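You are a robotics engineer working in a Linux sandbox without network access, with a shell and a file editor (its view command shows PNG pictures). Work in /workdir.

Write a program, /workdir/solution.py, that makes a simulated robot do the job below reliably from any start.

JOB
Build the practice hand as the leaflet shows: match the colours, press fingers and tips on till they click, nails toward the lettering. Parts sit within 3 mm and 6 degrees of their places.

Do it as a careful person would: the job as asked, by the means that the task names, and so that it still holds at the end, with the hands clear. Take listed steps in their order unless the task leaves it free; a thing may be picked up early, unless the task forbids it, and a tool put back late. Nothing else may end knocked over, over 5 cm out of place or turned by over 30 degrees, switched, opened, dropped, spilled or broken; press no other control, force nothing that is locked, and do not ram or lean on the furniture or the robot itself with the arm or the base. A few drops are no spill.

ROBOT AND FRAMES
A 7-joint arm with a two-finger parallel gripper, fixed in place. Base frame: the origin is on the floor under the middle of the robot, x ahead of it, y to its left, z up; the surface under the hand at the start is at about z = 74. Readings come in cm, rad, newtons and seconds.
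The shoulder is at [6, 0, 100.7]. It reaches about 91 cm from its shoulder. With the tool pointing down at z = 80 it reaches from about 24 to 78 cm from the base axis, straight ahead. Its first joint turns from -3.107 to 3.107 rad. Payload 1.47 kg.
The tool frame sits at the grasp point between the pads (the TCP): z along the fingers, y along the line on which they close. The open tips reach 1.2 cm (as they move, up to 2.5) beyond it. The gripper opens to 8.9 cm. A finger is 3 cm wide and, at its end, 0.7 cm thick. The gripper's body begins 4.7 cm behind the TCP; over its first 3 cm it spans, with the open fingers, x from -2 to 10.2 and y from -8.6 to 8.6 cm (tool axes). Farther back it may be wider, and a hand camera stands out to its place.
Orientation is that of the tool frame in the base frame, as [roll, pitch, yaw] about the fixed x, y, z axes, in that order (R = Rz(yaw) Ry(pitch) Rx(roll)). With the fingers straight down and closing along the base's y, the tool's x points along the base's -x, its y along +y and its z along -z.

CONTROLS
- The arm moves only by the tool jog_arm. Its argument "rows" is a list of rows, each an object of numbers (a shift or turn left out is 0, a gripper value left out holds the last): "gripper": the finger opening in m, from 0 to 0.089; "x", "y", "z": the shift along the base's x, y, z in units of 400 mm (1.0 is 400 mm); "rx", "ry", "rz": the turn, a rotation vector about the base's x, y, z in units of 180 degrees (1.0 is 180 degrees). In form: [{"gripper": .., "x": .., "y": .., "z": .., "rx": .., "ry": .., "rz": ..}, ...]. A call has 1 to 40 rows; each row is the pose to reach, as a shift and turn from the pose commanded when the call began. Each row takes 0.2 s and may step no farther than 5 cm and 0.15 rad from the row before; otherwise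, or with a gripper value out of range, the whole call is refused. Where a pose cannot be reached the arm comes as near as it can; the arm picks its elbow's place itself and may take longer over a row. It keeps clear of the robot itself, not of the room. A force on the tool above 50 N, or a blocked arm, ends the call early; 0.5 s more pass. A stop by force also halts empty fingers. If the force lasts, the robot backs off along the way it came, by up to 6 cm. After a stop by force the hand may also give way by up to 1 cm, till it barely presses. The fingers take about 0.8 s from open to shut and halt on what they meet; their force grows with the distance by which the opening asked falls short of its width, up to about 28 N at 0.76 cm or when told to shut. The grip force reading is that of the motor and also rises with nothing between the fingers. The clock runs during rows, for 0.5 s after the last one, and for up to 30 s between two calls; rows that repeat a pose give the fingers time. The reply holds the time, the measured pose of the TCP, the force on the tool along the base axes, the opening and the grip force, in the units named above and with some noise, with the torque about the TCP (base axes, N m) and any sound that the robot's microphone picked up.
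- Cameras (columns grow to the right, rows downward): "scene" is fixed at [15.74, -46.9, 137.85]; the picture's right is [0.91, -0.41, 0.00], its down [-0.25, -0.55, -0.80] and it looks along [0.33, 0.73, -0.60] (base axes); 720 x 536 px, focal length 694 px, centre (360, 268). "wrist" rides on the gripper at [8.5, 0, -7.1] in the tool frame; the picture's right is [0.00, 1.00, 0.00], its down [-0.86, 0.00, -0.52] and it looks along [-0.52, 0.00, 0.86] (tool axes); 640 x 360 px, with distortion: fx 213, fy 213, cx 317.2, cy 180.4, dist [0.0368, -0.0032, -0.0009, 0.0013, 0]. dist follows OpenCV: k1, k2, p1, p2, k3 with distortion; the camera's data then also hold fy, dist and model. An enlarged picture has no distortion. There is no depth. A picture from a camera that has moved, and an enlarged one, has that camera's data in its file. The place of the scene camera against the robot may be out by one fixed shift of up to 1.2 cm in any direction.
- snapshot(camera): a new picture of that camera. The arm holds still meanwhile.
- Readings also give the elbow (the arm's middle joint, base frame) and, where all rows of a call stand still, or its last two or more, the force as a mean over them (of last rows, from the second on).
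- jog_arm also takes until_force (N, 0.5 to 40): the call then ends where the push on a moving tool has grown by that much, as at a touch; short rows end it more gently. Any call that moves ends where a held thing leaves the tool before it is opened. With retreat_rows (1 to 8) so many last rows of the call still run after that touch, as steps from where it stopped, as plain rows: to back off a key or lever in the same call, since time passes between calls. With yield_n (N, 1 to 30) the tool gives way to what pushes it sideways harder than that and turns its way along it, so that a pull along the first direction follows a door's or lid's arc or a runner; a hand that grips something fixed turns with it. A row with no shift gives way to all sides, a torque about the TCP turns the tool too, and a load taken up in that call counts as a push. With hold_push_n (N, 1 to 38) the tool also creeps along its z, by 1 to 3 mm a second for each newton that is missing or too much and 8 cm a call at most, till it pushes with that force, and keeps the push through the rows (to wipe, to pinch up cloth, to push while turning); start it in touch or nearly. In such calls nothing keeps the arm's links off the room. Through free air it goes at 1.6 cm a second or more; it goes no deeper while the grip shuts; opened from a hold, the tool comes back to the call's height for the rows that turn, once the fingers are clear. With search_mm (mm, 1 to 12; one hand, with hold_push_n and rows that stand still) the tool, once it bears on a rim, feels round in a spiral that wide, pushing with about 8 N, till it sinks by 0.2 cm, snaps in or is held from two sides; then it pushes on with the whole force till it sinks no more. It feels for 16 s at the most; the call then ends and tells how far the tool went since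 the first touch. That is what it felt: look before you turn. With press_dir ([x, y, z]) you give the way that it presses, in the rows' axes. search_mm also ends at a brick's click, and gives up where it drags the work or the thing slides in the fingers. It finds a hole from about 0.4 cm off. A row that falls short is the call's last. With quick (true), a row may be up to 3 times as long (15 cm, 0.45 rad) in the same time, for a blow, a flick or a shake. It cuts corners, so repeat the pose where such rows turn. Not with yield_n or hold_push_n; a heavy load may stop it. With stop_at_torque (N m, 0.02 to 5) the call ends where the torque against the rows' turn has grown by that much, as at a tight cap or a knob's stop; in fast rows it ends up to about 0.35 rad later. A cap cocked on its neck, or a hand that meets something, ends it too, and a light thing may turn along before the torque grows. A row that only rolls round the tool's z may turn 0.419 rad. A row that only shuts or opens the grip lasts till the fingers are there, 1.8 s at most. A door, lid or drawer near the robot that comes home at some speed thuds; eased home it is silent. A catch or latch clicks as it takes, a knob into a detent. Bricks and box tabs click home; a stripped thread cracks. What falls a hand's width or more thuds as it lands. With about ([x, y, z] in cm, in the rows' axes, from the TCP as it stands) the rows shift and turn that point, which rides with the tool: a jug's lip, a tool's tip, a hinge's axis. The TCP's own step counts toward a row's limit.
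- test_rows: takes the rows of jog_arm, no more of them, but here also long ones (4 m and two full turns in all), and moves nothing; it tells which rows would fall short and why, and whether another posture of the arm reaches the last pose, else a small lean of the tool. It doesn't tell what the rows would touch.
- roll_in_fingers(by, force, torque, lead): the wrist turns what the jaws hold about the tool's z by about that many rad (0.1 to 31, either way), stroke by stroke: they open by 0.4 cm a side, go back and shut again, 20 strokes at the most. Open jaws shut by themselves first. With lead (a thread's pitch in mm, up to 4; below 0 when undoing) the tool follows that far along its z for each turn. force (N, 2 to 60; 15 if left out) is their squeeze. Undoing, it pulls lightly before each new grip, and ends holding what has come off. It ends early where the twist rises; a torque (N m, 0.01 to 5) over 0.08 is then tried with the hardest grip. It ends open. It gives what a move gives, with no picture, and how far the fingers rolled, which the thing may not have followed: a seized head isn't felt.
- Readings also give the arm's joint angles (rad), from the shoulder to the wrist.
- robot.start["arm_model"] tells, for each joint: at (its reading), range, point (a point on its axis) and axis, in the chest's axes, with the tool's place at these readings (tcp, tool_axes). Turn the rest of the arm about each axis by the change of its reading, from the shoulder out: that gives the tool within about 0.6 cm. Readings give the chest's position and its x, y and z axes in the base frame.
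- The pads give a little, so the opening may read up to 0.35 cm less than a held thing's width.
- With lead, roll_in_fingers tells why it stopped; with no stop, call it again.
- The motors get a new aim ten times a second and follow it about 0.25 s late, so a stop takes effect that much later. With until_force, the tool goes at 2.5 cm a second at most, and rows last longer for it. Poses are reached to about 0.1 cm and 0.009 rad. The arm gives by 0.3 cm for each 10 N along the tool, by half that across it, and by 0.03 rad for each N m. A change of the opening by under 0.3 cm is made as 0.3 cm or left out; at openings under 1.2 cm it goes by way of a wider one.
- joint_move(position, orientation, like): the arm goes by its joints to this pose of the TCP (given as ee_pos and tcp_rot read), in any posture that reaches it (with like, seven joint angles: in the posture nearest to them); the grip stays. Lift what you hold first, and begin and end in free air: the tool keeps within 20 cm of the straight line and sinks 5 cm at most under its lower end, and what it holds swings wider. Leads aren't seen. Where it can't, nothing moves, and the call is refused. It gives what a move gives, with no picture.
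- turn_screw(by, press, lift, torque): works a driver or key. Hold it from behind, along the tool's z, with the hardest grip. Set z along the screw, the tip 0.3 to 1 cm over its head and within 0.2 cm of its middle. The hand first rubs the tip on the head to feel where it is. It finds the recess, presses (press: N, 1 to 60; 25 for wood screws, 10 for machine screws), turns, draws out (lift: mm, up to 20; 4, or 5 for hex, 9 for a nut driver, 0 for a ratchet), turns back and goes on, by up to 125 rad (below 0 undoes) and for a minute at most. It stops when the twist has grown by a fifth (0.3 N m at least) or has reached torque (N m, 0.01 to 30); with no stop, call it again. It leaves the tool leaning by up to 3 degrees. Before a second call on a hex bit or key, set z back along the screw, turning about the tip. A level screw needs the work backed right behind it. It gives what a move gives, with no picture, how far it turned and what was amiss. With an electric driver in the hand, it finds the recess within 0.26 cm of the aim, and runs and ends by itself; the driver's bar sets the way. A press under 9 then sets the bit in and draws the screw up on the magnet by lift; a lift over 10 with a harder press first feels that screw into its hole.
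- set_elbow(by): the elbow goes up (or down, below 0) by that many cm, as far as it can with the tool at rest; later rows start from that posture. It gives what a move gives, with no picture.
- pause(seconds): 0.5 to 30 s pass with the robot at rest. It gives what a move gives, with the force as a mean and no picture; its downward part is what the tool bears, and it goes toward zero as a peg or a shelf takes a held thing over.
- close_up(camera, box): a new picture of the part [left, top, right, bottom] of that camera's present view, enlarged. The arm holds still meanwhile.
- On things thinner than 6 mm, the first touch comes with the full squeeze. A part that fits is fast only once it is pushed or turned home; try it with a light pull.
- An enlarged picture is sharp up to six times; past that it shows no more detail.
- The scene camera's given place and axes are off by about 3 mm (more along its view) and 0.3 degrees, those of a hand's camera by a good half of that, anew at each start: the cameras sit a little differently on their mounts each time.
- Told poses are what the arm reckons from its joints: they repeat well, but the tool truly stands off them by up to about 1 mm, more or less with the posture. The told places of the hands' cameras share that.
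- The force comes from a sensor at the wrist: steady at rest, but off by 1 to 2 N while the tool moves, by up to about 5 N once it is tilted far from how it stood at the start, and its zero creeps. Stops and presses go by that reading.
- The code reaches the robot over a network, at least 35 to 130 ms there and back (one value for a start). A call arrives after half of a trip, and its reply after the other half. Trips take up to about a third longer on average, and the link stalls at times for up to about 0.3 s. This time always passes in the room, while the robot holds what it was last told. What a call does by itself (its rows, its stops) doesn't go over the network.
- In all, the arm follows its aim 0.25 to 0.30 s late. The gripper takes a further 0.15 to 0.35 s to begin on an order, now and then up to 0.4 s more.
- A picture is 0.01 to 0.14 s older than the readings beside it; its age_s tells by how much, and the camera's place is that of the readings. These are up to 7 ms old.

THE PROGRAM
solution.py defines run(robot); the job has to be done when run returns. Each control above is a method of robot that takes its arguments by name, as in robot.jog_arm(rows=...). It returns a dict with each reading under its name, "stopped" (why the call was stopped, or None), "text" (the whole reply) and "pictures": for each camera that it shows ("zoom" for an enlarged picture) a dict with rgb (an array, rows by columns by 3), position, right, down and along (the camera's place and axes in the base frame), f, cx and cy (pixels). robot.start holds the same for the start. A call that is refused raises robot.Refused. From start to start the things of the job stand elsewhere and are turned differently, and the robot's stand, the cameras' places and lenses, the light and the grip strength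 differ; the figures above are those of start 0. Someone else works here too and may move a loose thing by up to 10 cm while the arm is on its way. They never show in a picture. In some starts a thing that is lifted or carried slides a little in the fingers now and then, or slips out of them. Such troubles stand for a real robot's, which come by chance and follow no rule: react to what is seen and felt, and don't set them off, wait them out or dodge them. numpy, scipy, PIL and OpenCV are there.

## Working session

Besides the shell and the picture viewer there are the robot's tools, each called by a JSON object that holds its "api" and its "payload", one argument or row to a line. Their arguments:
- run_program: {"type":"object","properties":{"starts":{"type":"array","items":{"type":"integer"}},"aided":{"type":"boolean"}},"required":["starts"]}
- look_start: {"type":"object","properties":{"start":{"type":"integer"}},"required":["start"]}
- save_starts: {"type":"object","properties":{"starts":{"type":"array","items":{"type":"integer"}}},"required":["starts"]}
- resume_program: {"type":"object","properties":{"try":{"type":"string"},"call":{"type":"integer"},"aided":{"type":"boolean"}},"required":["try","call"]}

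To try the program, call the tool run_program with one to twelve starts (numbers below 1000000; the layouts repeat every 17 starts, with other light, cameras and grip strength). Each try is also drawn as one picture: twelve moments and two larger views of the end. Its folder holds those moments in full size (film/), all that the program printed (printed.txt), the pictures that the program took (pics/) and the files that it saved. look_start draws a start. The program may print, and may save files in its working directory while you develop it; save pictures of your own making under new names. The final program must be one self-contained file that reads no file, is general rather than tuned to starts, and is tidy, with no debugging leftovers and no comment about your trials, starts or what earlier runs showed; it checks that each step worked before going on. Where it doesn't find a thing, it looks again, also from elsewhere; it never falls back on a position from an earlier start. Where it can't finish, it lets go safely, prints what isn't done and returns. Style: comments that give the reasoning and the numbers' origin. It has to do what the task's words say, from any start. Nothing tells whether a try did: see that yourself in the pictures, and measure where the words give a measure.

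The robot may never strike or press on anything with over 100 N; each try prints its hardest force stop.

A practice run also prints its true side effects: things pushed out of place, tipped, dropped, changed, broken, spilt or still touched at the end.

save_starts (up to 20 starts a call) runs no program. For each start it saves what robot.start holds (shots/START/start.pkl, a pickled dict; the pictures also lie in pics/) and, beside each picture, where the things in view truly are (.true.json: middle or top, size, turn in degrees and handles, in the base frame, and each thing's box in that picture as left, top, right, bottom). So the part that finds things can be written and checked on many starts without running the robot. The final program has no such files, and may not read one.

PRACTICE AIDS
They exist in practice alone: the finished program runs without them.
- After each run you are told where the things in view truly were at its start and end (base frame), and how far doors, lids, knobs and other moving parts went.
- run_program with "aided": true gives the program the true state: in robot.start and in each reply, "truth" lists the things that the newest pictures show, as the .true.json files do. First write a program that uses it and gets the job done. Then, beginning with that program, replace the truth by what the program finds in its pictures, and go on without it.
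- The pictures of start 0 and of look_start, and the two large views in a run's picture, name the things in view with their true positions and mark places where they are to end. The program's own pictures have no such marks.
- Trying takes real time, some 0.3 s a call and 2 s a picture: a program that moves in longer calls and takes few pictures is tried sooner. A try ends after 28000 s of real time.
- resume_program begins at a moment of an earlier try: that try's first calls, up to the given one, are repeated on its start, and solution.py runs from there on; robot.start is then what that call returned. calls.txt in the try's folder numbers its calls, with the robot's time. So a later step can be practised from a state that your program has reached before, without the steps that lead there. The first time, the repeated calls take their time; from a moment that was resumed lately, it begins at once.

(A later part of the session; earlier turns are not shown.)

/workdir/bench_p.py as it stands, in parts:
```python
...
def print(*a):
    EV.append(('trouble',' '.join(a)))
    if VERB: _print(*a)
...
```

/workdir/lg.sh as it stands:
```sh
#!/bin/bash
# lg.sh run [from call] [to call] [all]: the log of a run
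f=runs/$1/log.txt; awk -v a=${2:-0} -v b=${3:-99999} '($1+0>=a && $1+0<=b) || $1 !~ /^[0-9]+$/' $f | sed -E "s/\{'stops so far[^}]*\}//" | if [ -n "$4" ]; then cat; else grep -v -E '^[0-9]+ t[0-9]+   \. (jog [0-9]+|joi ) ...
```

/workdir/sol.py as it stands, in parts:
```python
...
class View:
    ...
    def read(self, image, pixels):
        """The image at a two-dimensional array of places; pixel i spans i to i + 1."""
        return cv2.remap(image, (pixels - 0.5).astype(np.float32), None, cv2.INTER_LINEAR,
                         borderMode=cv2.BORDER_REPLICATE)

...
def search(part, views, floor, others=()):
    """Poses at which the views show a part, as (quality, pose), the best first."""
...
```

View /workdir/runs/048_start334/film.png

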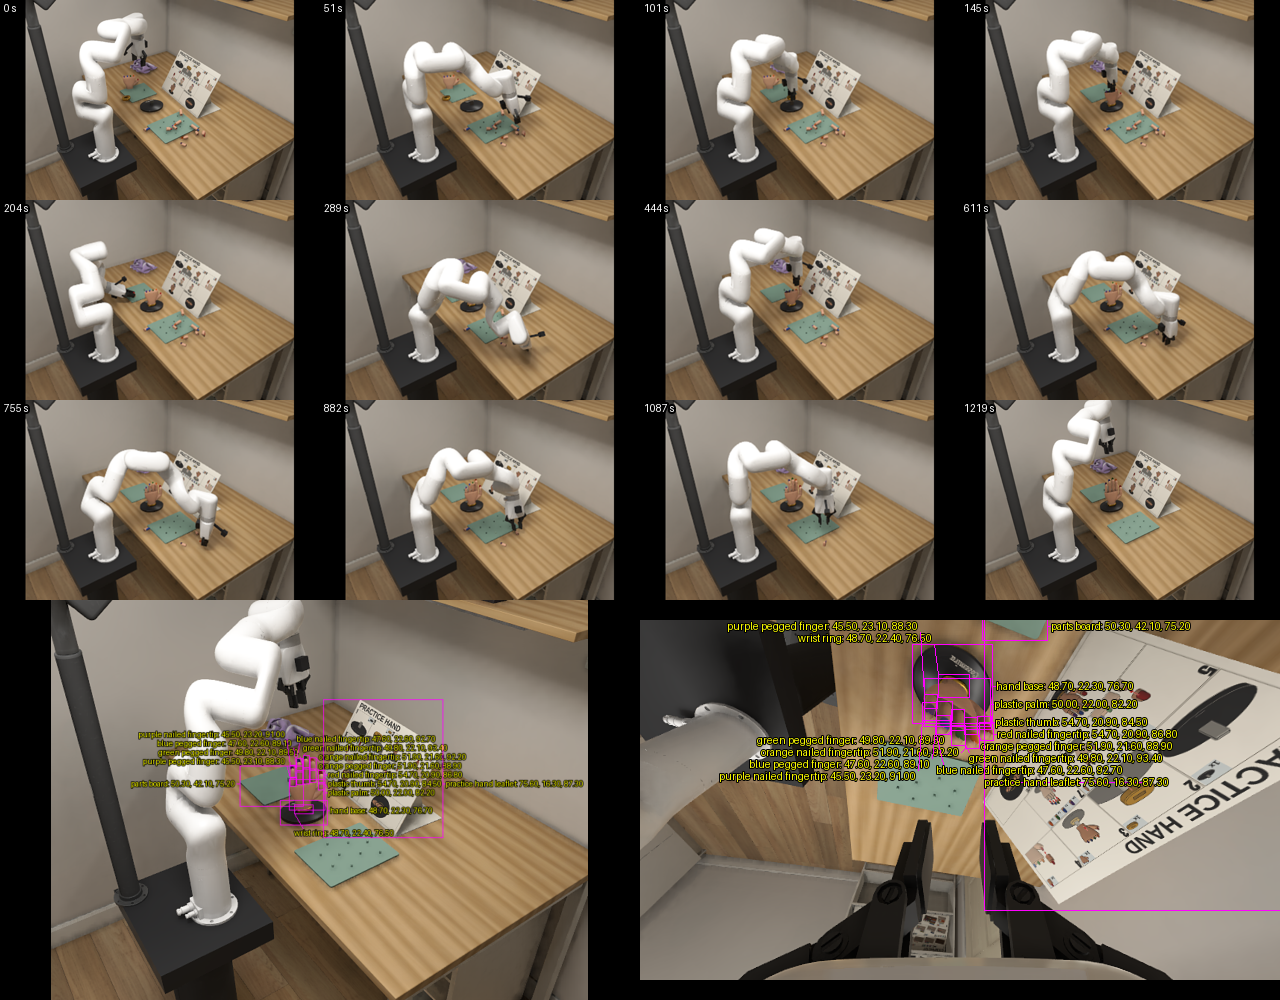

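```bash
cd /workdir; cp -r src src_bak8; for r in 041_start304 043_start323 042_start310 041_start310 047_start330 043_start320; do [ -d runs/$r ] && { echo == $r; grep -B16 -m1 -E "seated $( [ $r = 043_start320 ] && echo orange || echo purple) finger" runs/$r/log.txt | grep -E "pushed|slid|eased|seated" | cut -c1-110; }; done; ls runs/047_start334/state | sort -n | awk '$1+0>540 && $1+0<600' | tr '\n' ' '; ./lg.sh 047_start334 568 580 all | grep -v pushed | cut -c1-150
```

```text
== 041_start304
637 t753 slid [0.03 0.02 0.09]
638 t755 pushed 14 [0.09 0.03 0.05] 0
639 t756 pushed 20 [0.09 0.01 0.02] 0
640 t758 pushed 26 [0.11 -0.08 -0.33] 0
641 t759 pushed 32 [0.12 -0.02 -0.40] 1
642 t762 eased [-0.04 -0.49 -0.31] 1
647 t766 seated purple finger [0.01 0.01 -0.00] [0.1 0.1 0.0] T(0) d[0.05 -0.06 -0.16] tilt 0/0 yaw -78/25
== 043_start323
549 t651 pushed 20 [0.07 -0.09 -0.01] 0
550 t653 pushed 26 [0.05 -0.19 -0.30] 0
551 t654 pushed 32 [0.03 -0.18 -0.40] 0
552 t656 pushed 38 [-0.05 -0.25 -0.43] 0
553 t658 pushed 38 [-0.08 -0.29 -0.44] 0
554 t660 eased [-0.34 -0.39 -0.34] 0
559 t664 seated purple finger [0.07 -0.01 -0.00] [-0.1 0.2 -0.0] T(0) d[-0.11 -0.02 -0.15] tilt 0/0 yaw -131/-
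== 041_start310
606 t734 pushed 14 [0.13 0.05 0.02] 0
607 t735 pushed 20 [0.16 0.02 -0.02] 0
608 t737 pushed 26 [0.18 -0.05 -0.28] 0
609 t739 pushed 32 [0.18 -0.07 -0.57] 0
610 t740 pushed 38 [0.15 -0.08 -0.62] 1
611 t742 eased [0.05 -0.51 -0.49] 1
616 t747 seated purple finger [-0.03 0.02 -0.01] [0.1 -0.1 -0.1] T(0) d[0.04 -0.00 -0.14] tilt 1/0 yaw -62/0
== 047_start330
633 t762 slid [0.01 -0.00 0.28]
634 t764 pushed 14 [-0.03 0.05 0.25] 0
635 t765 pushed 20 [-0.07 0.05 0.21] 0
636 t767 pushed 26 [-0.15 -0.00 0.05] 0
637 t769 pushed 32 [-0.16 -0.02 -0.38] 1
638 t771 eased [-0.21 -0.45 -0.26] 1
643 t775 seated purple finger [0.08 -0.11 -0.00] [-0.0 0.1 0.1] T(0) d[-0.06 -0.10 -0.16] tilt 0/0 yaw -129/-2
== 043_start320
369 t428 pushed 14 [-0.09 0.08 0.06] 0
370 t430 pushed 20 [-0.22 0.04 0.02] 0
371 t432 pushed 26 [-0.31 -0.02 -0.28] 0
372 t433 pushed 32 [-0.40 -0.06 -0.87] 0
373 t435 pushed 38 [-0.31 -0.06 -0.95] 1
374 t437 eased [-0.24 -0.52 -0.78] 1
379 t441 seated orange finger [-0.08 0.06 0.00] [-0.1 0.1 0.0] T(0) d[-0.09 -0.08 -0.19] tilt 0/0 yaw 39/-31
545.pkl 565.pkl 580.pkl 583.pkl 568 t704 held purple finger q 0.96 slid [-0.01 0.01 0.01] turned [-0.3 -0.1 1.6] T(0) d[0.04 -0.00 -0.07] tilt 0/1 yaw 165/109
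569 t704 confirm palm q 0.58 v1 moved [0.05 0.00 -0.02] 0.2 T(0) d[0.02 -0.00 0.02] tilt 0/0 yaw 166/167
570 t708   . jog 13 {'until_force': 5.0} [45.21 23.15 90.42] F [-0.2 -0.6 0.5] o 1.75 27.80   
571 t709   . pau  {'seconds': 0.5} [45.21 23.16 90.43] F [-0.3 -0.6 0.5] o 1.75 28.50   
572 t711   . jog 7 {'until_force': 5.0} [45.14 23.21 89.08] F [-0.5 -0.7 1.1] o 1.75 27.70  stopped in row 7: FORCE 
572 t711 slid [-0.01 0.06 0.12]
573 t713   . jog 5 {'hold_push_n': 14, 'yield_n': 2} [45.11 23.27 89.04] F [-2.4 -1.3 12.2] o 1.75 28.50 [0.01 0.02 0.00]  
574 t714   . jog 5 {'hold_push_n': 20, 'yield_n': 2} [45.06 23.28 89.01] F [-3.6 -0.8 18.7] o 1.75 28.00 [0.01 -0.05 0.00]  
575 t716   . jog 5 {'hold_push_n': 26, 'yield_n': 2} [44.92 23.32 88.72] F [-2.7 -1.2 23.2] o 1.75 27.70 [0.03 -0.07 0.01]  
576 t718   . jog 5 {'hold_push_n': 32, 'yield_n': 2} [44.84 23.37 88.63] F [-4.4 -2.2 31.6] o 1.75 27.80 [-0.09 -0.12 -0.03]  
577 t720   . jog 5 {'hold_push_n': 38, 'yield_n': 2} [44.82 23.32 88.55] F [-2.8 -1.7 37.3] o 1.75 27.80 [-0.44 -0.44 -0.04]  {'heard': 'snap'}
578 t722   . jog 8 {'hold_push_n': 3, 'yield_n': 2} [44.57 22.88 88.74] F [2.2 -0.1 3.2] o 1.75 28.00 [0.03 -0.17 0.01]  {'heard': 'pop'}
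578 t722 eased [-0.59 -0.13 -0.22] 1
579 t723   . jog 1  [44.36 22.93 88.47] F [-0.5 -0.4 0.6] o 2.77 0.00   
580 t725   . jog 4  [44.33 22.86 94.50] F [-0.4 -0.6 0.6] o 2.77 0.10   
580 t725   == step purple finger 5 cpu 67
```

```bash
cd /workdir; cat runs/0[34]*/log.txt | grep -o "'heard': '[^']*'" | sort | uniq -c | sort -rn; cat > /tmp/z.py <<'E'
import re,glob,collections,numpy as np
for f in sorted(glob.glob('/workdir/runs/0[34]*_*/log.txt')):
    cur=None; ev=collections.defaultdict(list); z={}; pops=False
    for l in open(f):
        m=re.search(r'== step (.*?) \d+ cpu',l) or re.search(r'==== build (.*?) \d+ cpu',l)
        if m: cur=m.group(1)
        m=re.search(r"'heard': '([^']*)'",l)
        if m and ('pop' in m.group(1) or 'snap' in m.group(1)):
            h=re.search(r"hold_push_n': (\d+)",l); ev[cur].append('%s@%s/%s'%(m.group(1),l.split()[0],h.group(1) if h else 'move'))
        m=re.search(r'seated (\w+ \w+) \[(\S+) (\S+) (\S+)\] .* T\(0\) d\[(\S+) (\S+) (\S+)\]',l)
        if m: z[m.group(1)]=round(float(m.group(4))-float(m.group(7)),2)
    for k,v in ev.items():
        if any('pop' in e for e in v) or (z.get(k,0)>0.125) or len(v)>1: print(f.split('/')[-2],k,z.get(k),v)
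E
./x /tmp/z.py
```

```text
    523 'heard': 'snap'
     14 'heard': 'thud'
      8 'heard': 'pop'
      5 'heard': 'thud, thud'
      3 'heard': 'snap, snap'
031_start177 purple finger 0.15 ['snap@695/32', 'pop@696/3']
034_start208 green tip 0.13 ['snap@737/20']
034_start209 orange finger 0.19 ['snap@334/38', 'pop@335/3']
034_start209 orange tip 0.22 ['snap@603/20']
041_start304 purple finger 0.16 ['snap@641/32', 'pop@642/3']
041_start304 purple tip 0.18 ['snap@944/20']
041_start310 red finger 0.13 ['snap@180/20']
041_start310 purple finger 0.13 ['snap@610/38', 'pop@611/3']
041_start310 purple tip 0.15 ['snap@911/14']
043_start313 red tip 0.13 ['snap@237/32']
043_start316 red tip 0.13 ['snap@295/20']
043_start320 orange finger 0.19 ['snap@373/38', 'pop@374/3']
043_start323 purple finger 0.14 ['snap@571/38', 'pop@572/3']
043_start323 purple tip 0.16 ['snap@841/20']
047_start325 red tip 0.13 ['snap@259/20']
047_start327 red tip 0.14 ['snap@309/14']
047_start330 purple finger 0.16 ['snap@637/32', 'pop@638/3']
047_start334 purple finger 0.15 ['snap@577/38', 'pop@578/3']
047_start334 purple tip 0.16 ['snap@887/26']
047_start335 red tip 0.13 ['snap@217/12']
```

```bash
cd /workdir; cat > /tmp/z.py <<'E'
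import re,glob,collections,numpy as np
rows=collections.defaultdict(list)
for f in sorted(glob.glob('/workdir/runs/04[1237]_*/log.txt')):
    cur=None; L=open(f).read().split('\n')
    for i,l in enumerate(L):
        m=re.search(r'== step (.*?) \d+ cpu',l)
        if m: cur=m.group(1)
        m=re.search(r"hold_push_n': (\d+).* F \[(.*?)\] o \S+ \S+ \[(.*?)\].*snap",l)
        if m and cur and 'finger' in cur:
            T=np.linalg.norm([float(x) for x in m.group(3).split()]); z=float(re.search(r'\[\S+ \S+ (\S+)\]',L[i+1]).group(1))
            e=re.search(r'eased \[\S+ \S+ (\S+)\]',L[i+3]+L[i+2])
            rows[cur].append((int(m.group(1)),round(T,2),z,e and float(e.group(1)),'POP' if 'pop' in L[i+2] else ''))
for k,v in rows.items():
    print(k,collections.Counter(a[0] for a in v)); print('   ',' '.join('%d/%.2f/%.2f/%s%s'%a for a in sorted(v) if a[0]>=26))
E
./x /tmp/z.py; cat > solution.py <<'E'
import numpy as np
def run(robot):
    def show(tag,r): print(tag,r['time_s'],r['ee_pos'],np.round(r['tcp_rot'],3),r['wrist_force'],r['ft_torque'],r['opening'],r.get('heard'))
    show('start',robot.start)
    show('pause',robot.pause(seconds=0.5))
    for n in (32,26,20,14,8,3,3):
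        show(n,robot.jog_arm(rows=[dict(z=0.0)]*4,hold_push_n=n,yield_n=2,press_dir=[0,0,-1]))
    show('open',robot.jog_arm(rows=[dict(z=0.0,gripper=0.0277)]))
    show('up',robot.jog_arm(rows=[dict(z=0.05),dict(z=0.1),dict(z=0.15)]))
E
```

```text
red finger Counter({20: 15, 26: 8, 14: 7, 32: 3})
    26/0.08/-0.61/-0.54 26/0.09/-0.57/-0.46 26/0.11/-0.70/-0.59 26/0.12/-0.74/-0.63 26/0.13/-0.66/-0.51 26/0.16/-0.73/-0.62 26/0.16/-0.55/-0.47 26/0.23/-0.59/-0.49 32/0.18/-0.94/-0.82 32/0.19/-0.89/-0.62 32/0.25/-0.96/-0.69
orange finger Counter({20: 14, 26: 7, 14: 5, 38: 4, 32: 3})
    26/0.04/-0.31/-0.32 26/0.05/-0.21/-0.11 26/0.07/-0.19/-0.17 26/0.08/-0.27/-0.28 26/0.13/-0.25/-0.16 26/0.15/-0.24/-0.23 26/0.17/-0.32/-0.34 32/0.30/-0.74/-0.74 32/0.40/-0.79/-0.74 32/0.42/-0.76/-0.73 38/0.25/-0.95/-0.78POP 38/0.31/-0.80/-0.69 38/0.31/-0.72/-0.56 38/0.37/-0.81/-0.66
green finger Counter({26: 14, 20: 13, 32: 5, 14: 1})
    26/0.05/-0.01/-0.0 26/0.06/0.02/0.02 26/0.09/-0.02/0.01 26/0.11/-0.03/-0.01 26/0.14/-0.04/-0.03 26/0.18/-0.04/0.02 26/0.18/0.02/0.04 26/0.19/0.00/0.03 26/0.22/-0.01/0.01 26/0.22/-0.01/0.03 26/0.23/-0.04/-0.04 26/0.24/-0.03/-0.01 26/0.25/0.01/0.02 26/0.28/-0.04/-0.01 32/0.08/-0.31/-0.33 32/0.09/-0.33/-0.29 32/0.09/-0.09/-0.08 32/0.11/-0.04/-0.01 32/0.22/-0.20/-0.17
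blue finger Counter({26: 14, 14: 7, 20: 7, 32: 5})
    26/0.05/-0.03/0.01 26/0.05/0.02/0.04 26/0.06/-0.01/0.02 26/0.10/-0.01/0.02 26/0.12/-0.03/-0.01 26/0.16/-0.05/-0.01 26/0.16/-0.02/-0.0 26/0.17/-0.00/0.02 26/0.19/-0.04/-0.05 26/0.20/-0.09/-0.08 26/0.21/-0.01/0.03 26/0.22/0.02/0.06 26/0.23/-0.07/-0.04 26/0.24/-0.01/-0.0 32/0.13/-0.05/-0.04 32/0.16/-0.06/-0.03 32/0.21/-0.04/-0.01 32/0.30/-0.03/0.01 32/0.31/-0.03/0.02
purple finger Counter({20: 16, 26: 7, 14: 5, 38: 3, 32: 2})
    26/0.05/-0.27/-0.26 26/0.08/-0.38/-0.37 26/0.15/-0.39/-0.4 26/0.16/-0.35/-0.25 26/0.19/-0.25/-0.24 26/0.26/-0.25/-0.18 26/0.34/-0.25/-0.2 32/0.27/-0.38/-0.26POP 32/0.35/-0.40/-0.31POP 38/0.36/-0.62/-0.49POP 38/0.44/-0.42/-0.32POP 38/0.62/-0.40/-0.22POP
```

{"api": "resume_program", "payload": {
  "try": "047_start334",
  "call": 577,
  "aided": true
}}

```text
start 334: the program ran to its end; ended at 733 s after 10 calls; force stops 0; side effects: none; picture: runs/049_start334/film.png
truly, at the start (base frame, cm): hand base middle [48.7, 22.3, 76.7], turned 166.0 degrees; wrist ring middle [39.2, 39.3, 75.3], turned -35.0 degrees; plastic palm middle [49.5, 49.9, 79.8], turned 157.0 degrees; plastic thumb middle [43.7, -3.8, 75.8], turned -105.0 degrees; red nailed fingertip middle [57.7, -17.4, 74.9], turned -62.0 degrees; orange pegged finger middle [50.9, -2.1, 75.7], turned 98.0 degrees; orange nailed fingertip middle [47.1, -13.8, 74.8], turned -97.0 degrees; green pegged finger middle [59.5, 5.6, 75.7], turned -28.0 degrees; green nailed fingertip middle [55.2, -14.2, 74.9], turned 169.0 degrees; blue pegged finger middle [56.7, -11.5, 75.7], turned 1.0 degrees; blue nailed fingertip middle [33.6, 4.5, 74.9], turned -88.0 degrees; purple pegged finger middle [47.3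, -3.9, 75.7], turned 173.0 degrees; purple nailed fingertip middle [42.9, -17.5, 74.8], turned -149.0 degrees; parts board middle [50.3, 42.1, 75.2], turned -91.0 degrees; practice hand leaflet middle [75.6, 16.3, 87.3], turned -93.0 degrees; parts board middle [48.0, -2.0, 74.8], turned -90.0 degrees
truly, at the end (base frame, cm): hand base middle [48.7, 22.3, 76.7], turned 166.0 degrees; wrist ring middle [48.7, 22.4, 76.5], turned 166.0 degrees; plastic palm middle [50.0, 22.0, 82.2], turned 166.0 degrees; plastic thumb middle [54.7, 20.9, 84.5], turned 114.0 degrees; red nailed fingertip middle [54.7, 20.9, 86.8], turned 167.0 degrees; orange pegged finger middle [51.9, 21.6, 88.9], turned -103.0 degrees; orange nailed fingertip middle [47.1, -13.8, 74.8], turned -97.0 degrees; green pegged finger middle [49.7, 22.1, 89.5], turned -160.0 degrees; green nailed fingertip middle [55.2, -14.2, 74.9], turned 169.0 degrees; blue pegged finger middle [47.6, 22.6, 89.1], turned -145.0 degrees; blue nailed fingertip middle [33.6, 4.5, 74.9], turned -89.0 degrees; purple pegged finger middle [45.4, 23.1, 88.3], turned 117.0 degrees; purple nailed fingertip middle [42.9, -17.5, 74.8], turned -149.0 degrees; parts board middle [50.3, 42.1, 75.2], turned -91.0 degrees; parts board middle [48.0, -2.0, 74.8], turned -90.0 degrees; practice hand leaflet middle [75.6, 16.3, 87.3], turned -93.0 degrees
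start 719.5 [44.81, 23.31, 88.57] [-3.129 -0.051 -0.215] [-2.8, -1.7, 37.3] [-0.44, -0.44, -0.04] 1.75 snap
pause 720.6 [44.8, 23.31, 88.57] [-3.129 -0.051 -0.215] [-2.9, -1.6, 37.4] [-0.45, -0.47, -0.04] 1.75 None
32 722.0 [44.77, 23.27, 88.57] [-3.126 -0.051 -0.215] [-0.2, -1.1, 31.5] [-0.33, -0.55, -0.01] 1.75 None
26 723.5 [44.74, 23.23, 88.58] [-3.124 -0.05  -0.213] [1.8, -0.4, 25.9] [-0.18, -0.65, 0.04] 1.75 None
20 724.9 [44.74, 23.2, 88.59] [-3.126 -0.05  -0.211] [1.4, 0.2, 20.6] [-0.03, -0.56, 0.03] 1.75 None
14 726.3 [44.58, 23.14, 88.64] [-3.13  -0.037 -0.211] [0.8, 0.2, 15.5] [0.04, -0.19, 0.02] 1.75 pop
8 727.8 [44.59, 23.09, 88.67] [-3.131 -0.029 -0.211] [0.1, -0.1, 9.6] [0.1, -0.16, 0.02] 1.75 None
3 729.2 [44.6, 23.0, 88.72] [-3.133 -0.026 -0.211] [2.2, 0.7, 2.9] [0.07, -0.15, 0.01] 1.75 None
3 730.7 [44.61, 23.02, 88.72] [-3.135 -0.024 -0.211] [1.2, -0.2, 3.6] [0.06, -0.12, 0.01] 1.75 None
open 731.9 [44.45, 22.96, 88.46] [-3.14  -0.014 -0.211] [-0.4, -0.5, 0.4] [0.07, -0.07, 0.02] 2.77 None
up 733.3 [44.46, 22.96, 94.52] [-3.14  -0.014 -0.211] [-0.5, -0.4, 0.7] [0.05, -0.09, 0.0] 2.77 None
```

```bash
cd /workdir; cat > solution.py <<'E'
import numpy as np, cv2
def run(robot):
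    def show(tag,r):
        print(tag,r['ee_pos'],np.round(r['tcp_rot'],3),r['wrist_force'],r['ft_torque'],r.get('heard'))
        r=robot.close_up(camera='wrist',box=[237,135,397,225]); cv2.imwrite(tag+'.png',r['pictures']['zoom']['rgb'][:,:,::-1])
        print('    ',[(t['name'][:8],t['centre'],t['tilt']) for t in r['truth'] if t['name'] in ('plastic palm','purple pegged finger','blue pegged finger','hand base','plastic thumb')])
    show('a',robot.start)
    for n in (20,):
        show('n%d'%n,robot.jog_arm(rows=[dict(z=0.0)]*5,hold_push_n=n,yield_n=2,press_dir=[0,0,-1]))
    for n in (32,):
        show('n%d'%n,robot.jog_arm(rows=[dict(z=0.0)]*5,hold_push_n=n,yield_n=2,press_dir=[0,0,-1]))
    show('n3',robot.jog_arm(rows=[dict(z=0.0)]*8,hold_push_n=3,yield_n=2,press_dir=[0,0,-1]))
    show('open',robot.jog_arm(rows=[dict(z=0.0,gripper=0.0277)]))
E
sed -n 70,135p src/b_shapes.py
```

```text
    radius, height = radius or PEG_RADIUS, height or PEG_HEIGHT
    return colour, np.vstack([oval(z, radius, x=x, count=16),
                              oval(z + height - PEG_CHAMFER[1], radius, x=x, count=16),
                              oval(z + height, radius - PEG_CHAMFER[0], x=x, count=16)])


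# The kit's sizes, measured in enlarged pictures.  Each part has its origin in the middle of
# its underside and z up as it is built in; the nails and the lettering face -y.
COLOURS = ("red", "orange", "green", "blue", "purple")
PEG_RADIUS, PEG_HEIGHT, PEG_CHAMFER = 0.4, 1.1, (0.11, 0.16)
FINGER_LENGTH = dict(red=2.2, orange=4.2, green=5.4, blue=4.7, purple=2.83)
FINGER_RADII = dict(red=(1.075, 1.0), orange=(0.96, 0.88), green=(0.96, 0.88),
                    blue=(0.96, 0.88), purple=(0.87, 0.81))      # at the foot and at the top
FINGER_SWELL = (-0.02, 0.04)           # off that taper at 0.28 and 0.62 of the length
TIP_RADIUS = dict(red=1.01, orange=0.89, green=0.89, blue=0.89, purple=0.815)
TIP_PROFILE = ((0.05, 1.0), (1.5, 0.99), (2.11, 0.886), (2.51, 0.66), (2.73, 0.354))
NAIL_OUTLINE = ((0.94, 0.51), (1.2, 0.76), (1.8, 0.725), (2.6, 0.785), (3.22, 0.63), (3.64, 0.32))
NAIL_RISE, NAIL_BEND, NAIL_THICK = 0.1, 0.585, 0.08
PALM_PEGS = dict(red=(-6.2, 5.6), orange=(-3.3, 9.0), green=(-1.1, 9.0),
                 blue=(1.1, 9.0), purple=(3.3, 9.0))              # x and z of their feet
PALM_PROFILE = ((0.0, 2.5, 1.8), (1.2, 2.46, 1.79), (2.3, 2.7, 1.73), (3.5, 3.26, 1.7),
                (5.3, 4.1, 1.6), (7.55, 4.5, 1.45), (9.0, 4.47, 1.13))     # z and the half axes
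PALM_POWER = 2.85
STUMP_PROFILE = ((1.87, -2.2, 0.96, 1.14), (3.55, -4.4, 1.6, 1.35), (4.75, -5.48, 1.6, 1.27),
                 (5.6, -6.18, 1.13, 1.1))                         # z, x, and the half axes
RING_SIZE, RING_POWER = (2.9, 2.2, 1.4), 2.6
RING_PROFILE = ((0.0, 0.13), (0.3, 0.0), (1.1, 0.0), (1.4, 0.13))          # z and the inset
SLOT = (1.15, 0.55)
BASE_SIZE, BASE_CROWN = (7.75, 6.2, 1.5), 1.8      # its top is domed
POST, POST_CHAMFER = (1.1, 0.5, 5.4), (0.15, 0.22)
BOARD_THICK = 0.8
# The two boards: half sizes, and their pins' places, radius and height.
BOARDS = (((9.5, 12.5), [(x, y) for x in (-6, 0, 6) for y in (7.8, -2.7)]
           + [(x, y) for x in (-3, 3) for y in (2.8, -7.2)], 0.35, 0.8),
          ((9.0, 10.0), [(1.0, 4.5)], 0.5, 1.6))


def finger_solid(colour):
    length, (foot, top) = FINGER_LENGTH[colour], FINGER_RADII[colour]
    waist, knuckle = (oval(s * length, foot + (top - foot) * s + swell)
                      for s, swell in zip((0.28, 0.62), FINGER_SWELL))
    return Solid([("skin", np.vstack([oval(0, foot - 0.04), oval(0.05, foot), waist])),
                  ("skin", np.vstack([waist, knuckle, oval(length - 0.05, top),
                                      oval(length, top - 0.04)])),
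                  peg(colour, 0, length)])


def tip_solid(colour):
    r = TIP_RADIUS[colour]
    body = np.vstack([oval(0, r - 0.04)] + [oval(z, r * k) for z, k in TIP_PROFILE])

    def nail_line(across):
        return [[across * half * r, -r - NAIL_RISE + inner + NAIL_BEND * r * (across * half) ** 2, z]
                for z, half in NAIL_OUTLINE for inner in (0, NAIL_THICK)]

    return Solid([("skin", body)] + loft(colour, [nail_line(t) for t in np.linspace(-1, 1, 5)]))


def palm_solid():
    return Solid(loft("skin", [oval(z, a, b, power=PALM_POWER, count=32)
                               for z, a, b in PALM_PROFILE])
                 + loft("skin", [oval(z, a, b, x) for z, x, a, b in STUMP_PROFILE])
                 + [peg(colour, x, z) for colour, (x, z) in PALM_PEGS.items()])


def ring_solid():
```

{"api": "resume_program", "payload": {
  "try": "047_start334",
  "call": 573,
  "aided": true
}}

```text
start 334: the program ran to its end; ended at 720 s after 9 calls; force stops 0; side effects: none; picture: runs/050_start334/film.png
truly, at the start (base frame, cm): hand base middle [48.7, 22.3, 76.7], turned 166.0 degrees; wrist ring middle [39.2, 39.3, 75.3], turned -35.0 degrees; plastic palm middle [49.5, 49.9, 79.8], turned 157.0 degrees; plastic thumb middle [43.7, -3.8, 75.8], turned -105.0 degrees; red nailed fingertip middle [57.7, -17.4, 74.9], turned -62.0 degrees; orange pegged finger middle [50.9, -2.1, 75.7], turned 98.0 degrees; orange nailed fingertip middle [47.1, -13.8, 74.8], turned -97.0 degrees; green pegged finger middle [59.5, 5.6, 75.7], turned -28.0 degrees; green nailed fingertip middle [55.2, -14.2, 74.9], turned 169.0 degrees; blue pegged finger middle [56.7, -11.5, 75.7], turned 1.0 degrees; blue nailed fingertip middle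 [33.6, 4.5, 74.9], turned -88.0 degrees; purple pegged finger middle [47.3, -3.9, 75.7], turned 173.0 degrees; purple nailed fingertip middle [42.9, -17.5, 74.8], turned -149.0 degrees; parts board middle [50.3, 42.1, 75.2], turned -91.0 degrees; practice hand leaflet middle [75.6, 16.3, 87.3], turned -93.0 degrees; parts board middle [48.0, -2.0, 74.8], turned -90.0 degrees
truly, at the end (base frame, cm): hand base middle [48.7, 22.3, 76.7], turned 166.0 degrees; wrist ring middle [48.7, 22.4, 76.5], turned 166.0 degrees; plastic palm middle [50.0, 22.0, 82.2], turned 166.0 degrees; plastic thumb middle [54.7, 20.9, 84.5], turned 114.0 degrees; red nailed fingertip middle [54.7, 20.9, 86.8], turned 167.0 degrees; orange pegged finger middle [51.9, 21.5, 88.9], turned -103.0 degrees; orange nailed fingertip middle [47.1, -13.8, 74.8], turned -97.0 degrees; green pegged finger middle [49.7, 22.1, 89.5], turned -160.0 degrees; green nailed fingertip middle [55.2, -14.2, 74.9], turned 169.0 degrees; blue pegged finger middle [47.6, 22.6, 89.1], turned -145.0 degrees; blue nailed fingertip middle [33.6, 4.5, 74.9], turned -89.0 degrees; purple nailed fingertip middle [42.9, -17.5, 74.8], turned -149.0 degrees; parts board middle [50.3, 42.1, 75.2], turned -91.0 degrees; parts board middle [48.0, -2.0, 74.8], turned -90.0 degrees; practice hand leaflet middle [75.6, 16.3, 87.3], turned -93.0 degrees
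a [45.11, 23.25, 89.03] [-3.136 -0.019 -0.213] [-2.4, -1.3, 12.2] [0.01, 0.02, 0.0] None
     [('hand bas', [48.7, 22.3, 76.7], 0), ('plastic ', [50.0, 22.1, 82.3], 1), ('plastic ', [54.6, 20.9, 84.5], 1), ('blue peg', [47.5, 22.7, 89.1], 1), ('purple p', [45.4, 23.2, 88.2], 1)]
n20 [45.0, 23.29, 89.0] [-3.133 -0.023 -0.213] [-3.5, -1.5, 18.9] [0.0, -0.06, 0.0] None
     [('hand bas', [48.7, 22.3, 76.7], 0), ('plastic ', [49.9, 22.1, 82.3], 1), ('plastic ', [54.6, 20.9, 84.6], 1), ('blue peg', [47.4, 22.7, 89.1], 1), ('purple p', [45.3, 23.2, 88.2], 1)]
n32 [45.0, 23.33, 88.64] [-3.127 -0.032 -0.215] [-5.2, -2.2, 30.5] [-0.07, -0.09, -0.05] None
     [('hand bas', [48.7, 22.3, 76.7], 0), ('plastic ', [49.9, 22.1, 82.3], 2), ('plastic ', [54.5, 20.9, 84.7], 2), ('blue peg', [47.3, 22.8, 89.1], 2), ('purple p', [45.2, 23.3, 88.2], 2)]
n3 [44.62, 23.03, 88.71] [-3.135 -0.024 -0.213] [1.1, 0.0, 3.5] [0.08, -0.12, 0.01] None
     [('hand bas', [48.7, 22.3, 76.7], 0), ('plastic ', [49.7, 21.9, 82.5], 4), ('plastic ', [54.3, 20.7, 85.0], 4), ('blue peg', [46.9, 22.4, 89.2], 4), ('purple p', [44.9, 23.0, 88.2], 1)]
open [44.47, 22.98, 88.47] [-3.136 -0.019 -0.213] [-0.5, -0.3, 0.6] [0.03, -0.08, 0.01] None
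     [('hand bas', [48.7, 22.3, 76.7], 0), ('plastic ', [50.0, 22.0, 82.2], 0), ('plastic ', [54.7, 20.9, 84.5], 0), ('blue peg', [47.6, 22.6, 89.1], 0), ('purple p', [45.5, 23.1, 88.3], 0)]
```

```bash
cd /workdir; cat > /tmp/z.py <<'E'
import re,glob,collections,numpy as np
D=collections.defaultdict(list); T=collections.defaultdict(list)
V=lambda s:np.array([float(x) for x in s.split()])
for f in sorted(glob.glob('/workdir/runs/04[1237]_*/log.txt')):
    cur=None; L=open(f).read().split('\n'); pre=None; F=0
    for i,l in enumerate(L):
        m=re.search(r'== step (.*?) \d+ cpu',l)
        if m: cur=m.group(1)
        if ' slid [' in l and 'held' not in l: pre=V(re.search(r'\[(.*?)\] F',L[i-1]).group(1)); zs=[]
        m=re.search(r'pushed (\d+) \[(.*?)\]',l)
        if m and pre is not None: F=int(m.group(1)); zs.append(V(m.group(2))[2])
        if ' eased ' in l and pre is not None and cur and ('finger' in cur or 'tip' in cur):
            m=re.search(r'\[(.*?)\] F',L[i+1])
            if m:
                d=(V(m.group(1))-pre)[:2]; r=pre[:2]-[6,0]; R=np.linalg.norm(r); r/=R
                D[F].append((d@r,d@[-r[1],r[0]],R)); T[cur.split()[1],F].append(zs[-1] if zs else 0)
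            pre=None
for F in sorted(D):
    a=np.array(D[F]); print(F,len(a),'radial %.2f±%.2f tangential %.2f±%.2f'%(a[:,0].mean(),a[:,0].std(),a[:,1].mean(),a[:,1].std()))
for k in sorted(T): print(k,len(T[k]),'z median %.2f min %.2f'%(np.median(T[k]),min(T[k])))
E
./x /tmp/z.py; cat > solution.py <<'E'
import numpy as np, cv2
def run(robot):
    def show(tag,r):
        print(tag,r['ee_pos'],np.round(r['tcp_rot'],3),r['wrist_force'],r['ft_torque'],r.get('heard'))
        return r
    def truth():
        r=robot.close_up(camera='wrist',box=[237,135,397,225])
        print('    ',[(t['name'][:8],t['centre'],t['tilt']) for t in r['truth'] if t['name'] in ('plastic palm','purple pegged finger')])
    r=show('a',robot.start); place=np.array([45.14,23.21])
    for _ in range(8):
        f=r['wrist_force'][2]
        if f<4: break
        d=place-r['ee_pos'][:2]
        r=show('ease',robot.jog_arm(rows=[dict(x=d[0]/40,y=d[1]/40,z=0.03*min(f-2,9)/40)]))
    truth()
    show('open',robot.jog_arm(rows=[dict(z=0.0,gripper=0.0277)])); truth()
E
```

```text
12 1 radial -0.29±0.00 tangential -0.10±0.00
14 43 radial -0.13±0.13 tangential 0.00±0.09
20 138 radial -0.20±0.16 tangential 0.00±0.13
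26 114 radial -0.31±0.22 tangential -0.01±0.17
32 27 radial -0.33±0.27 tangential -0.01±0.14
38 7 radial -0.52±0.21 tangential -0.02±0.21
('finger', 14) 25 z median -0.08 min -0.35
('finger', 20) 65 z median -0.09 min -0.49
('finger', 26) 50 z median -0.04 min -0.74
('finger', 32) 18 z median -0.32 min -1.00
('finger', 38) 7 z median -0.66 min -0.95
('tip', 12) 1 z median 0.00 min 0.00
('tip', 14) 18 z median 0.00 min -0.21
('tip', 20) 73 z median -0.07 min -0.36
('tip', 26) 64 z median -0.21 min -0.59
('tip', 32) 9 z median -0.54 min -1.08
```

{"api": "resume_program", "payload": {
  "try": "047_start334",
  "call": 577,
  "aided": true
}}

```text
start 334: the program ran to its end; ended at 729 s after 11 calls; force stops 0; side effects: none; picture: runs/051_start334/film.png
truly, at the start (base frame, cm): hand base middle [48.7, 22.3, 76.7], turned 166.0 degrees; wrist ring middle [39.2, 39.3, 75.3], turned -35.0 degrees; plastic palm middle [49.5, 49.9, 79.8], turned 157.0 degrees; plastic thumb middle [43.7, -3.8, 75.8], turned -105.0 degrees; red nailed fingertip middle [57.7, -17.4, 74.9], turned -62.0 degrees; orange pegged finger middle [50.9, -2.1, 75.7], turned 98.0 degrees; orange nailed fingertip middle [47.1, -13.8, 74.8], turned -97.0 degrees; green pegged finger middle [59.5, 5.6, 75.7], turned -28.0 degrees; green nailed fingertip middle [55.2, -14.2, 74.9], turned 169.0 degrees; blue pegged finger middle [56.7, -11.5, 75.7], turned 1.0 degrees; blue nailed fingertip middle [33.6, 4.5, 74.9], turned -88.0 degrees; purple pegged finger middle [47.3, -3.9, 75.7], turned 173.0 degrees; purple nailed fingertip middle [42.9, -17.5, 74.8], turned -149.0 degrees; parts board middle [50.3, 42.1, 75.2], turned -91.0 degrees; practice hand leaflet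 middle [75.6, 16.3, 87.3], turned -93.0 degrees; parts board middle [48.0, -2.0, 74.8], turned -90.0 degrees
truly, at the end (base frame, cm): hand base middle [48.7, 22.3, 76.7], turned 166.0 degrees; wrist ring middle [48.7, 22.3, 76.5], turned 165.0 degrees; plastic palm middle [50.0, 22.0, 82.2], turned 166.0 degrees; plastic thumb middle [54.7, 20.8, 84.5], turned 114.0 degrees; red nailed fingertip middle [54.7, 20.9, 86.8], turned 167.0 degrees; orange pegged finger middle [51.9, 21.5, 88.9], turned -103.0 degrees; orange nailed fingertip middle [47.1, -13.8, 74.8], turned -97.0 degrees; green pegged finger middle [49.8, 22.0, 89.5], turned -160.0 degrees; green nailed fingertip middle [55.2, -14.2, 74.9], turned 169.0 degrees; blue pegged finger middle [47.6, 22.6, 89.1], turned -145.0 degrees; blue nailed fingertip middle [33.6, 4.5, 74.9], turned -89.0 degrees; purple nailed fingertip middle [42.9, -17.5, 74.8], turned -149.0 degrees; parts board middle [50.3, 42.1, 75.2], turned -91.0 degrees; parts board middle [48.0, -2.0, 74.8], turned -90.0 degrees; practice hand leaflet middle [75.6, 16.3, 87.3], turned -93.0 degrees
a [44.81, 23.31, 88.57] [-3.129 -0.051 -0.215] [-2.8, -1.7, 37.3] [-0.44, -0.44, -0.04] snap
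ease [44.93, 23.24, 88.59] [-3.127 -0.04  -0.213] [-3.6, 0.0, 33.1] [-0.26, -0.23, 0.0] None
ease [45.06, 23.25, 88.62] [-3.131 -0.038 -0.213] [-4.2, 0.5, 29.6] [-0.15, -0.21, 0.12] None
ease [45.08, 23.19, 88.61] [-3.127 -0.038 -0.213] [-2.5, 2.7, 23.6] [0.05, -0.2, 0.07] None
ease [45.1, 23.15, 88.62] [-3.128 -0.035 -0.213] [-1.5, 3.3, 18.5] [0.15, -0.23, 0.09] None
ease [45.11, 23.14, 88.62] [-3.129 -0.035 -0.213] [-0.5, 3.2, 15.0] [0.18, -0.25, 0.11] None
ease [45.0, 23.12, 88.65] [-3.136 -0.031 -0.215] [0.1, 1.9, 11.2] [0.11, -0.22, 0.11] pop
ease [45.01, 23.12, 88.67] [-3.138 -0.028 -0.215] [-0.2, 1.2, 8.0] [0.11, -0.21, 0.08] None
ease [45.19, 23.14, 88.69] [ 3.14  -0.024 -0.217] [-0.1, 0.5, 5.2] [0.06, -0.14, 0.04] None
     [('plastic ', [50.0, 21.9, 82.3], 1)]
open [45.18, 23.12, 88.76] [ 3.14  -0.024 -0.217] [-0.4, -0.4, 0.7] [0.04, -0.06, 0.01] None
     [('plastic ', [50.0, 22.0, 82.2], 0)]
```

```bash
cd /workdir; grep -H -B3 -A3 "snap, snap" runs/0[34]*/log.txt | cut -c1-200 | sed 's#runs/##; s#/log.txt##'; sed -n '/^def jaw_tip/,/^def knuckles/p' src/b_shapes.py; sed -n '/^class Part/,/^class /p' src/g_room.py src/d_find.py src/b_shapes.py | head -40; grep -n -A10 "def loosen" src/g_room.py
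```

```text
031_start177-1013 t1181 pushed 14 [-0.03 0.21 0.47] 0
031_start177-1014 t1183   . jog 5 {'hold_push_n': 20, 'yield_n': 2} [16.53 52.15 92.30] F [-1.0 -2.6 18.9] o 1.68 27.90 [-0.09 0.01 -0.02]  
031_start177-1014 t1183 pushed 20 [-0.08 0.26 0.41] 0
031_start177:1015 t1184   . jog 5 {'hold_push_n': 26, 'yield_n': 2} [16.51 51.94 91.76] F [-1.1 -4.6 25.1] o 1.68 28.30 [-0.15 -0.04 -0.03]  {'heard': 'snap, snap'}
031_start177-1015 t1184 pushed 26 [-0.08 0.06 -0.13] 1
031_start177-1016 t1187   . jog 8 {'hold_push_n': 3, 'yield_n': 2} [16.46 51.54 91.75] F [-0.1 0.6 4.6] o 1.68 27.90 [-0.04 0.02 0.00]  
031_start177-1016 t1187 eased [-0.15 -0.35 -0.14] 1
--
043_start320-697 t828 pushed 14 [0.05 0.19 0.53] 0
043_start320-698 t829   . jog 5 {'hold_push_n': 20, 'yield_n': 2} [19.26 53.59 93.65] F [-0.9 -2.3 19.0] o 1.79 27.80 [-0.09 -0.01 -0.01]  
043_start320-698 t829 pushed 20 [0.02 0.23 0.42] 0
043_start320:699 t831   . jog 5 {'hold_push_n': 26, 'yield_n': 2} [19.16 53.58 93.13] F [-1.9 -4.0 25.2] o 1.84 28.10 [-0.15 -0.02 0.00]  {'heard': 'snap, snap'}
043_start320-699 t831 pushed 26 [-0.07 0.22 -0.10] 1
043_start320-700 t833   . jog 8 {'hold_push_n': 3, 'yield_n': 2} [19.14 53.13 93.11] F [-0.5 1.1 3.0] o 1.84 27.90 [-0.03 0.03 0.04]  
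043_start320-700 t833 eased [-0.12 -0.25 -0.12] 1
--
047_start330-1088 t1269 pushed 14 [0.03 0.22 0.49] 0
047_start330-1089 t1271   . jog 5 {'hold_push_n': 20, 'yield_n': 2} [16.59 52.15 92.32] F [-0.3 -4.1 19.9] o 1.68 27.90 [0.10 0.09 0.01]  
047_start330-1089 t1271 pushed 20 [-0.01 0.26 0.43] 0
047_start330:1090 t1272   . jog 5 {'hold_push_n': 26, 'yield_n': 2} [16.53 51.98 91.72] F [-0.5 -7.0 24.0] o 1.68 27.90 [0.03 0.05 -0.01]  {'heard': 'snap, snap'}
047_start330-1090 t1272 pushed 26 [-0.07 0.10 -0.17] 1
047_start330-1091 t1275   . jog 8 {'hold_push_n': 3, 'yield_n': 2} [16.50 51.57 91.71] F [0.7 -0.7 2.8] o 1.68 28.00 [0.16 0.09 0.03]  
047_start330-1091 t1275 eased [-0.11 -0.31 -0.18] 1
def jaw_tip(opening):
    """How far the tips reach beyond the TCP: the jaws swing on parallel links."""
    return JAW_PIVOT[1] + np.sqrt(JAW_LINK ** 2 - (opening / 2 - JAW_PIVOT[0]) ** 2)


def jaws_solid(opening):
    tip, pieces = jaw_tip(opening), []
    for side, (half, inner, outer, back, r) in itertools.product((-1, 1), JAW_LAYERS):
        edge = [(half, tip - JAW_LENGTH)] + [(half - r + r * np.cos(t), tip - back - r + r * np.sin(t))
                                             for t in np.radians([0, 30, 60, 90])]
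        corners = [(x * sign, side * (opening / 2 + y), z)
                   for x, z in edge for sign in (-1, 1) for y in (inner, outer)]
        pieces.append(("black" if half > 1 else None, corners))
    return Solid(pieces, lowest=tip - 2.5)


def hand_pieces(opening):
    """The rest of the hand in the tool frame, as convex pieces with 2 mm to spare."""
    swing = np.degrees(np.arcsin((opening / 2 - JAW_PIVOT[0]) / JAW_LINK))
    tip, half = jaw_tip(opening), opening / 2
    knuckle = carry(shift(0, 3.5, -8.8) @ turn(X, -swing),
                    [[0, -1.5, 0], [0, 1.3, -0.5], [0, 3.0, 4.4], [0, 2.6, 5.2], [0, -1.5, 6.0]])[:, 1:]
    finger = [(half + 0.3, tip - 3.4), (half + 1.9, tip - 3.4), (half + 3.4, tip - 5.2),
              (half + 0.3, tip - 6.0)]
    links = [np.array([(x, side * y, z) for y, z in profile for x in (-1.6, 1.6)])
             for side in (-1, 1) for profile in (knuckle, finger)]
    body = np.vstack([block((-2.3, 2.3), (-5.2, 5.2), (-4.5,)), block((-3.9, 3.9), (-5.2, 5.2), (-15,))])
    box = block((-5.6, -3.0), (-1.8, 1.8), (-7.7, -12.1))
    camera = np.array([(x, y, -z) for x, z in ((7.1, 7.4), (9.5, 6.1), (11.1, 8.8), (8.8, 10.2))
                       for y in (-1.6, 1.6)])
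    bracket = np.vstack([block((8.5,), (-1, 1), (-8.3, -10.3)), block((3.0,), (-1, 1), (-12, -14.2))])
    flange = np.vstack([oval(z, 4.3, 6.2, count=12) for z in (-15, -19)])
    return links + [body, box, camera, bracket, flange]


def knuckles_solid(opening):
class Part:
    """A part of the kit and what is known about it."""

    def __init__(self, kind, colour, solid):
        self.kind, self.colour, self.solid = kind, colour, solid
        self.name = f"{colour} {kind}" if colour else kind
        self.pose = None          # where it was last seen; None while it is not known
        self.last = None          # the place at which it was lost from sight or from the jaws
        self.covered = False      # a search has failed: it may lie under another till its turn comes
        self.built = False        # on its post or peg
        self.home = False         # felt to be all the way down, and heard to click if it should
        self.right = False        # seen on its seat after that
        self.misses = []          # tool poses at which taking it or setting it down has failed
        self.doubts = 0           # how often it has seemed to slide in the jaws
        self.jams = 0             # how often it has failed to go on
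        # Points just within each piece: they must show the piece's colour from any side.
        self.probes = {}
        for own, corners in zip(solid.colours, solid.corners):
            if own:
                extremes = corners[np.unique(np.argmax(block(*[(-1, 0, 1)] * 3) @ corners.T, axis=1))]
                self.probes.setdefault(own, []).extend(0.85 * extremes + 0.15 * corners.mean(0))

    def centre(self, pose=None):
        return carry(self.pose if pose is None else pose, self.solid.middle)

    def forget(self):
        self.pose, self.last, self.covered = None, self.centre(), False


def make_parts():
    """The parts in the order of the leaflet."""
    def both(colours):
        return ([Part("finger", c, finger_solid(c)) for c in colours]
                + [Part("tip", c, tip_solid(c)) for c in colours])
    return ([Part("base", None, base_solid()), Part("ring", None, ring_solid()),
             Part("palm", None, palm_solid())] + both(COLOURS[:1]) + both(COLOURS[1:]))


def resting(part, guess, height_known=0.5, pitch_known=0.15):
    """A prior for a part at rest about as guessed: upright on the flat, or lying, perhaps
194:    def loosen(self, part):
195-        """Notes that a part is off its seat, and with it what was built onto it."""
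196-        part.built = part.home = part.right = False
197-        part.forget()
198-        for other in self.parts[1:]:
199-            if other.built and self.host(other) is part:
200-                self.loosen(other)
201-
202-    def askew(self, part):
203-        """By how many degrees a tip's nail is turned from the lettering."""
204-        return heading((inverse(self.base.pose) @ part.pose)[:3, 0]) * (part.kind == "tip")
```

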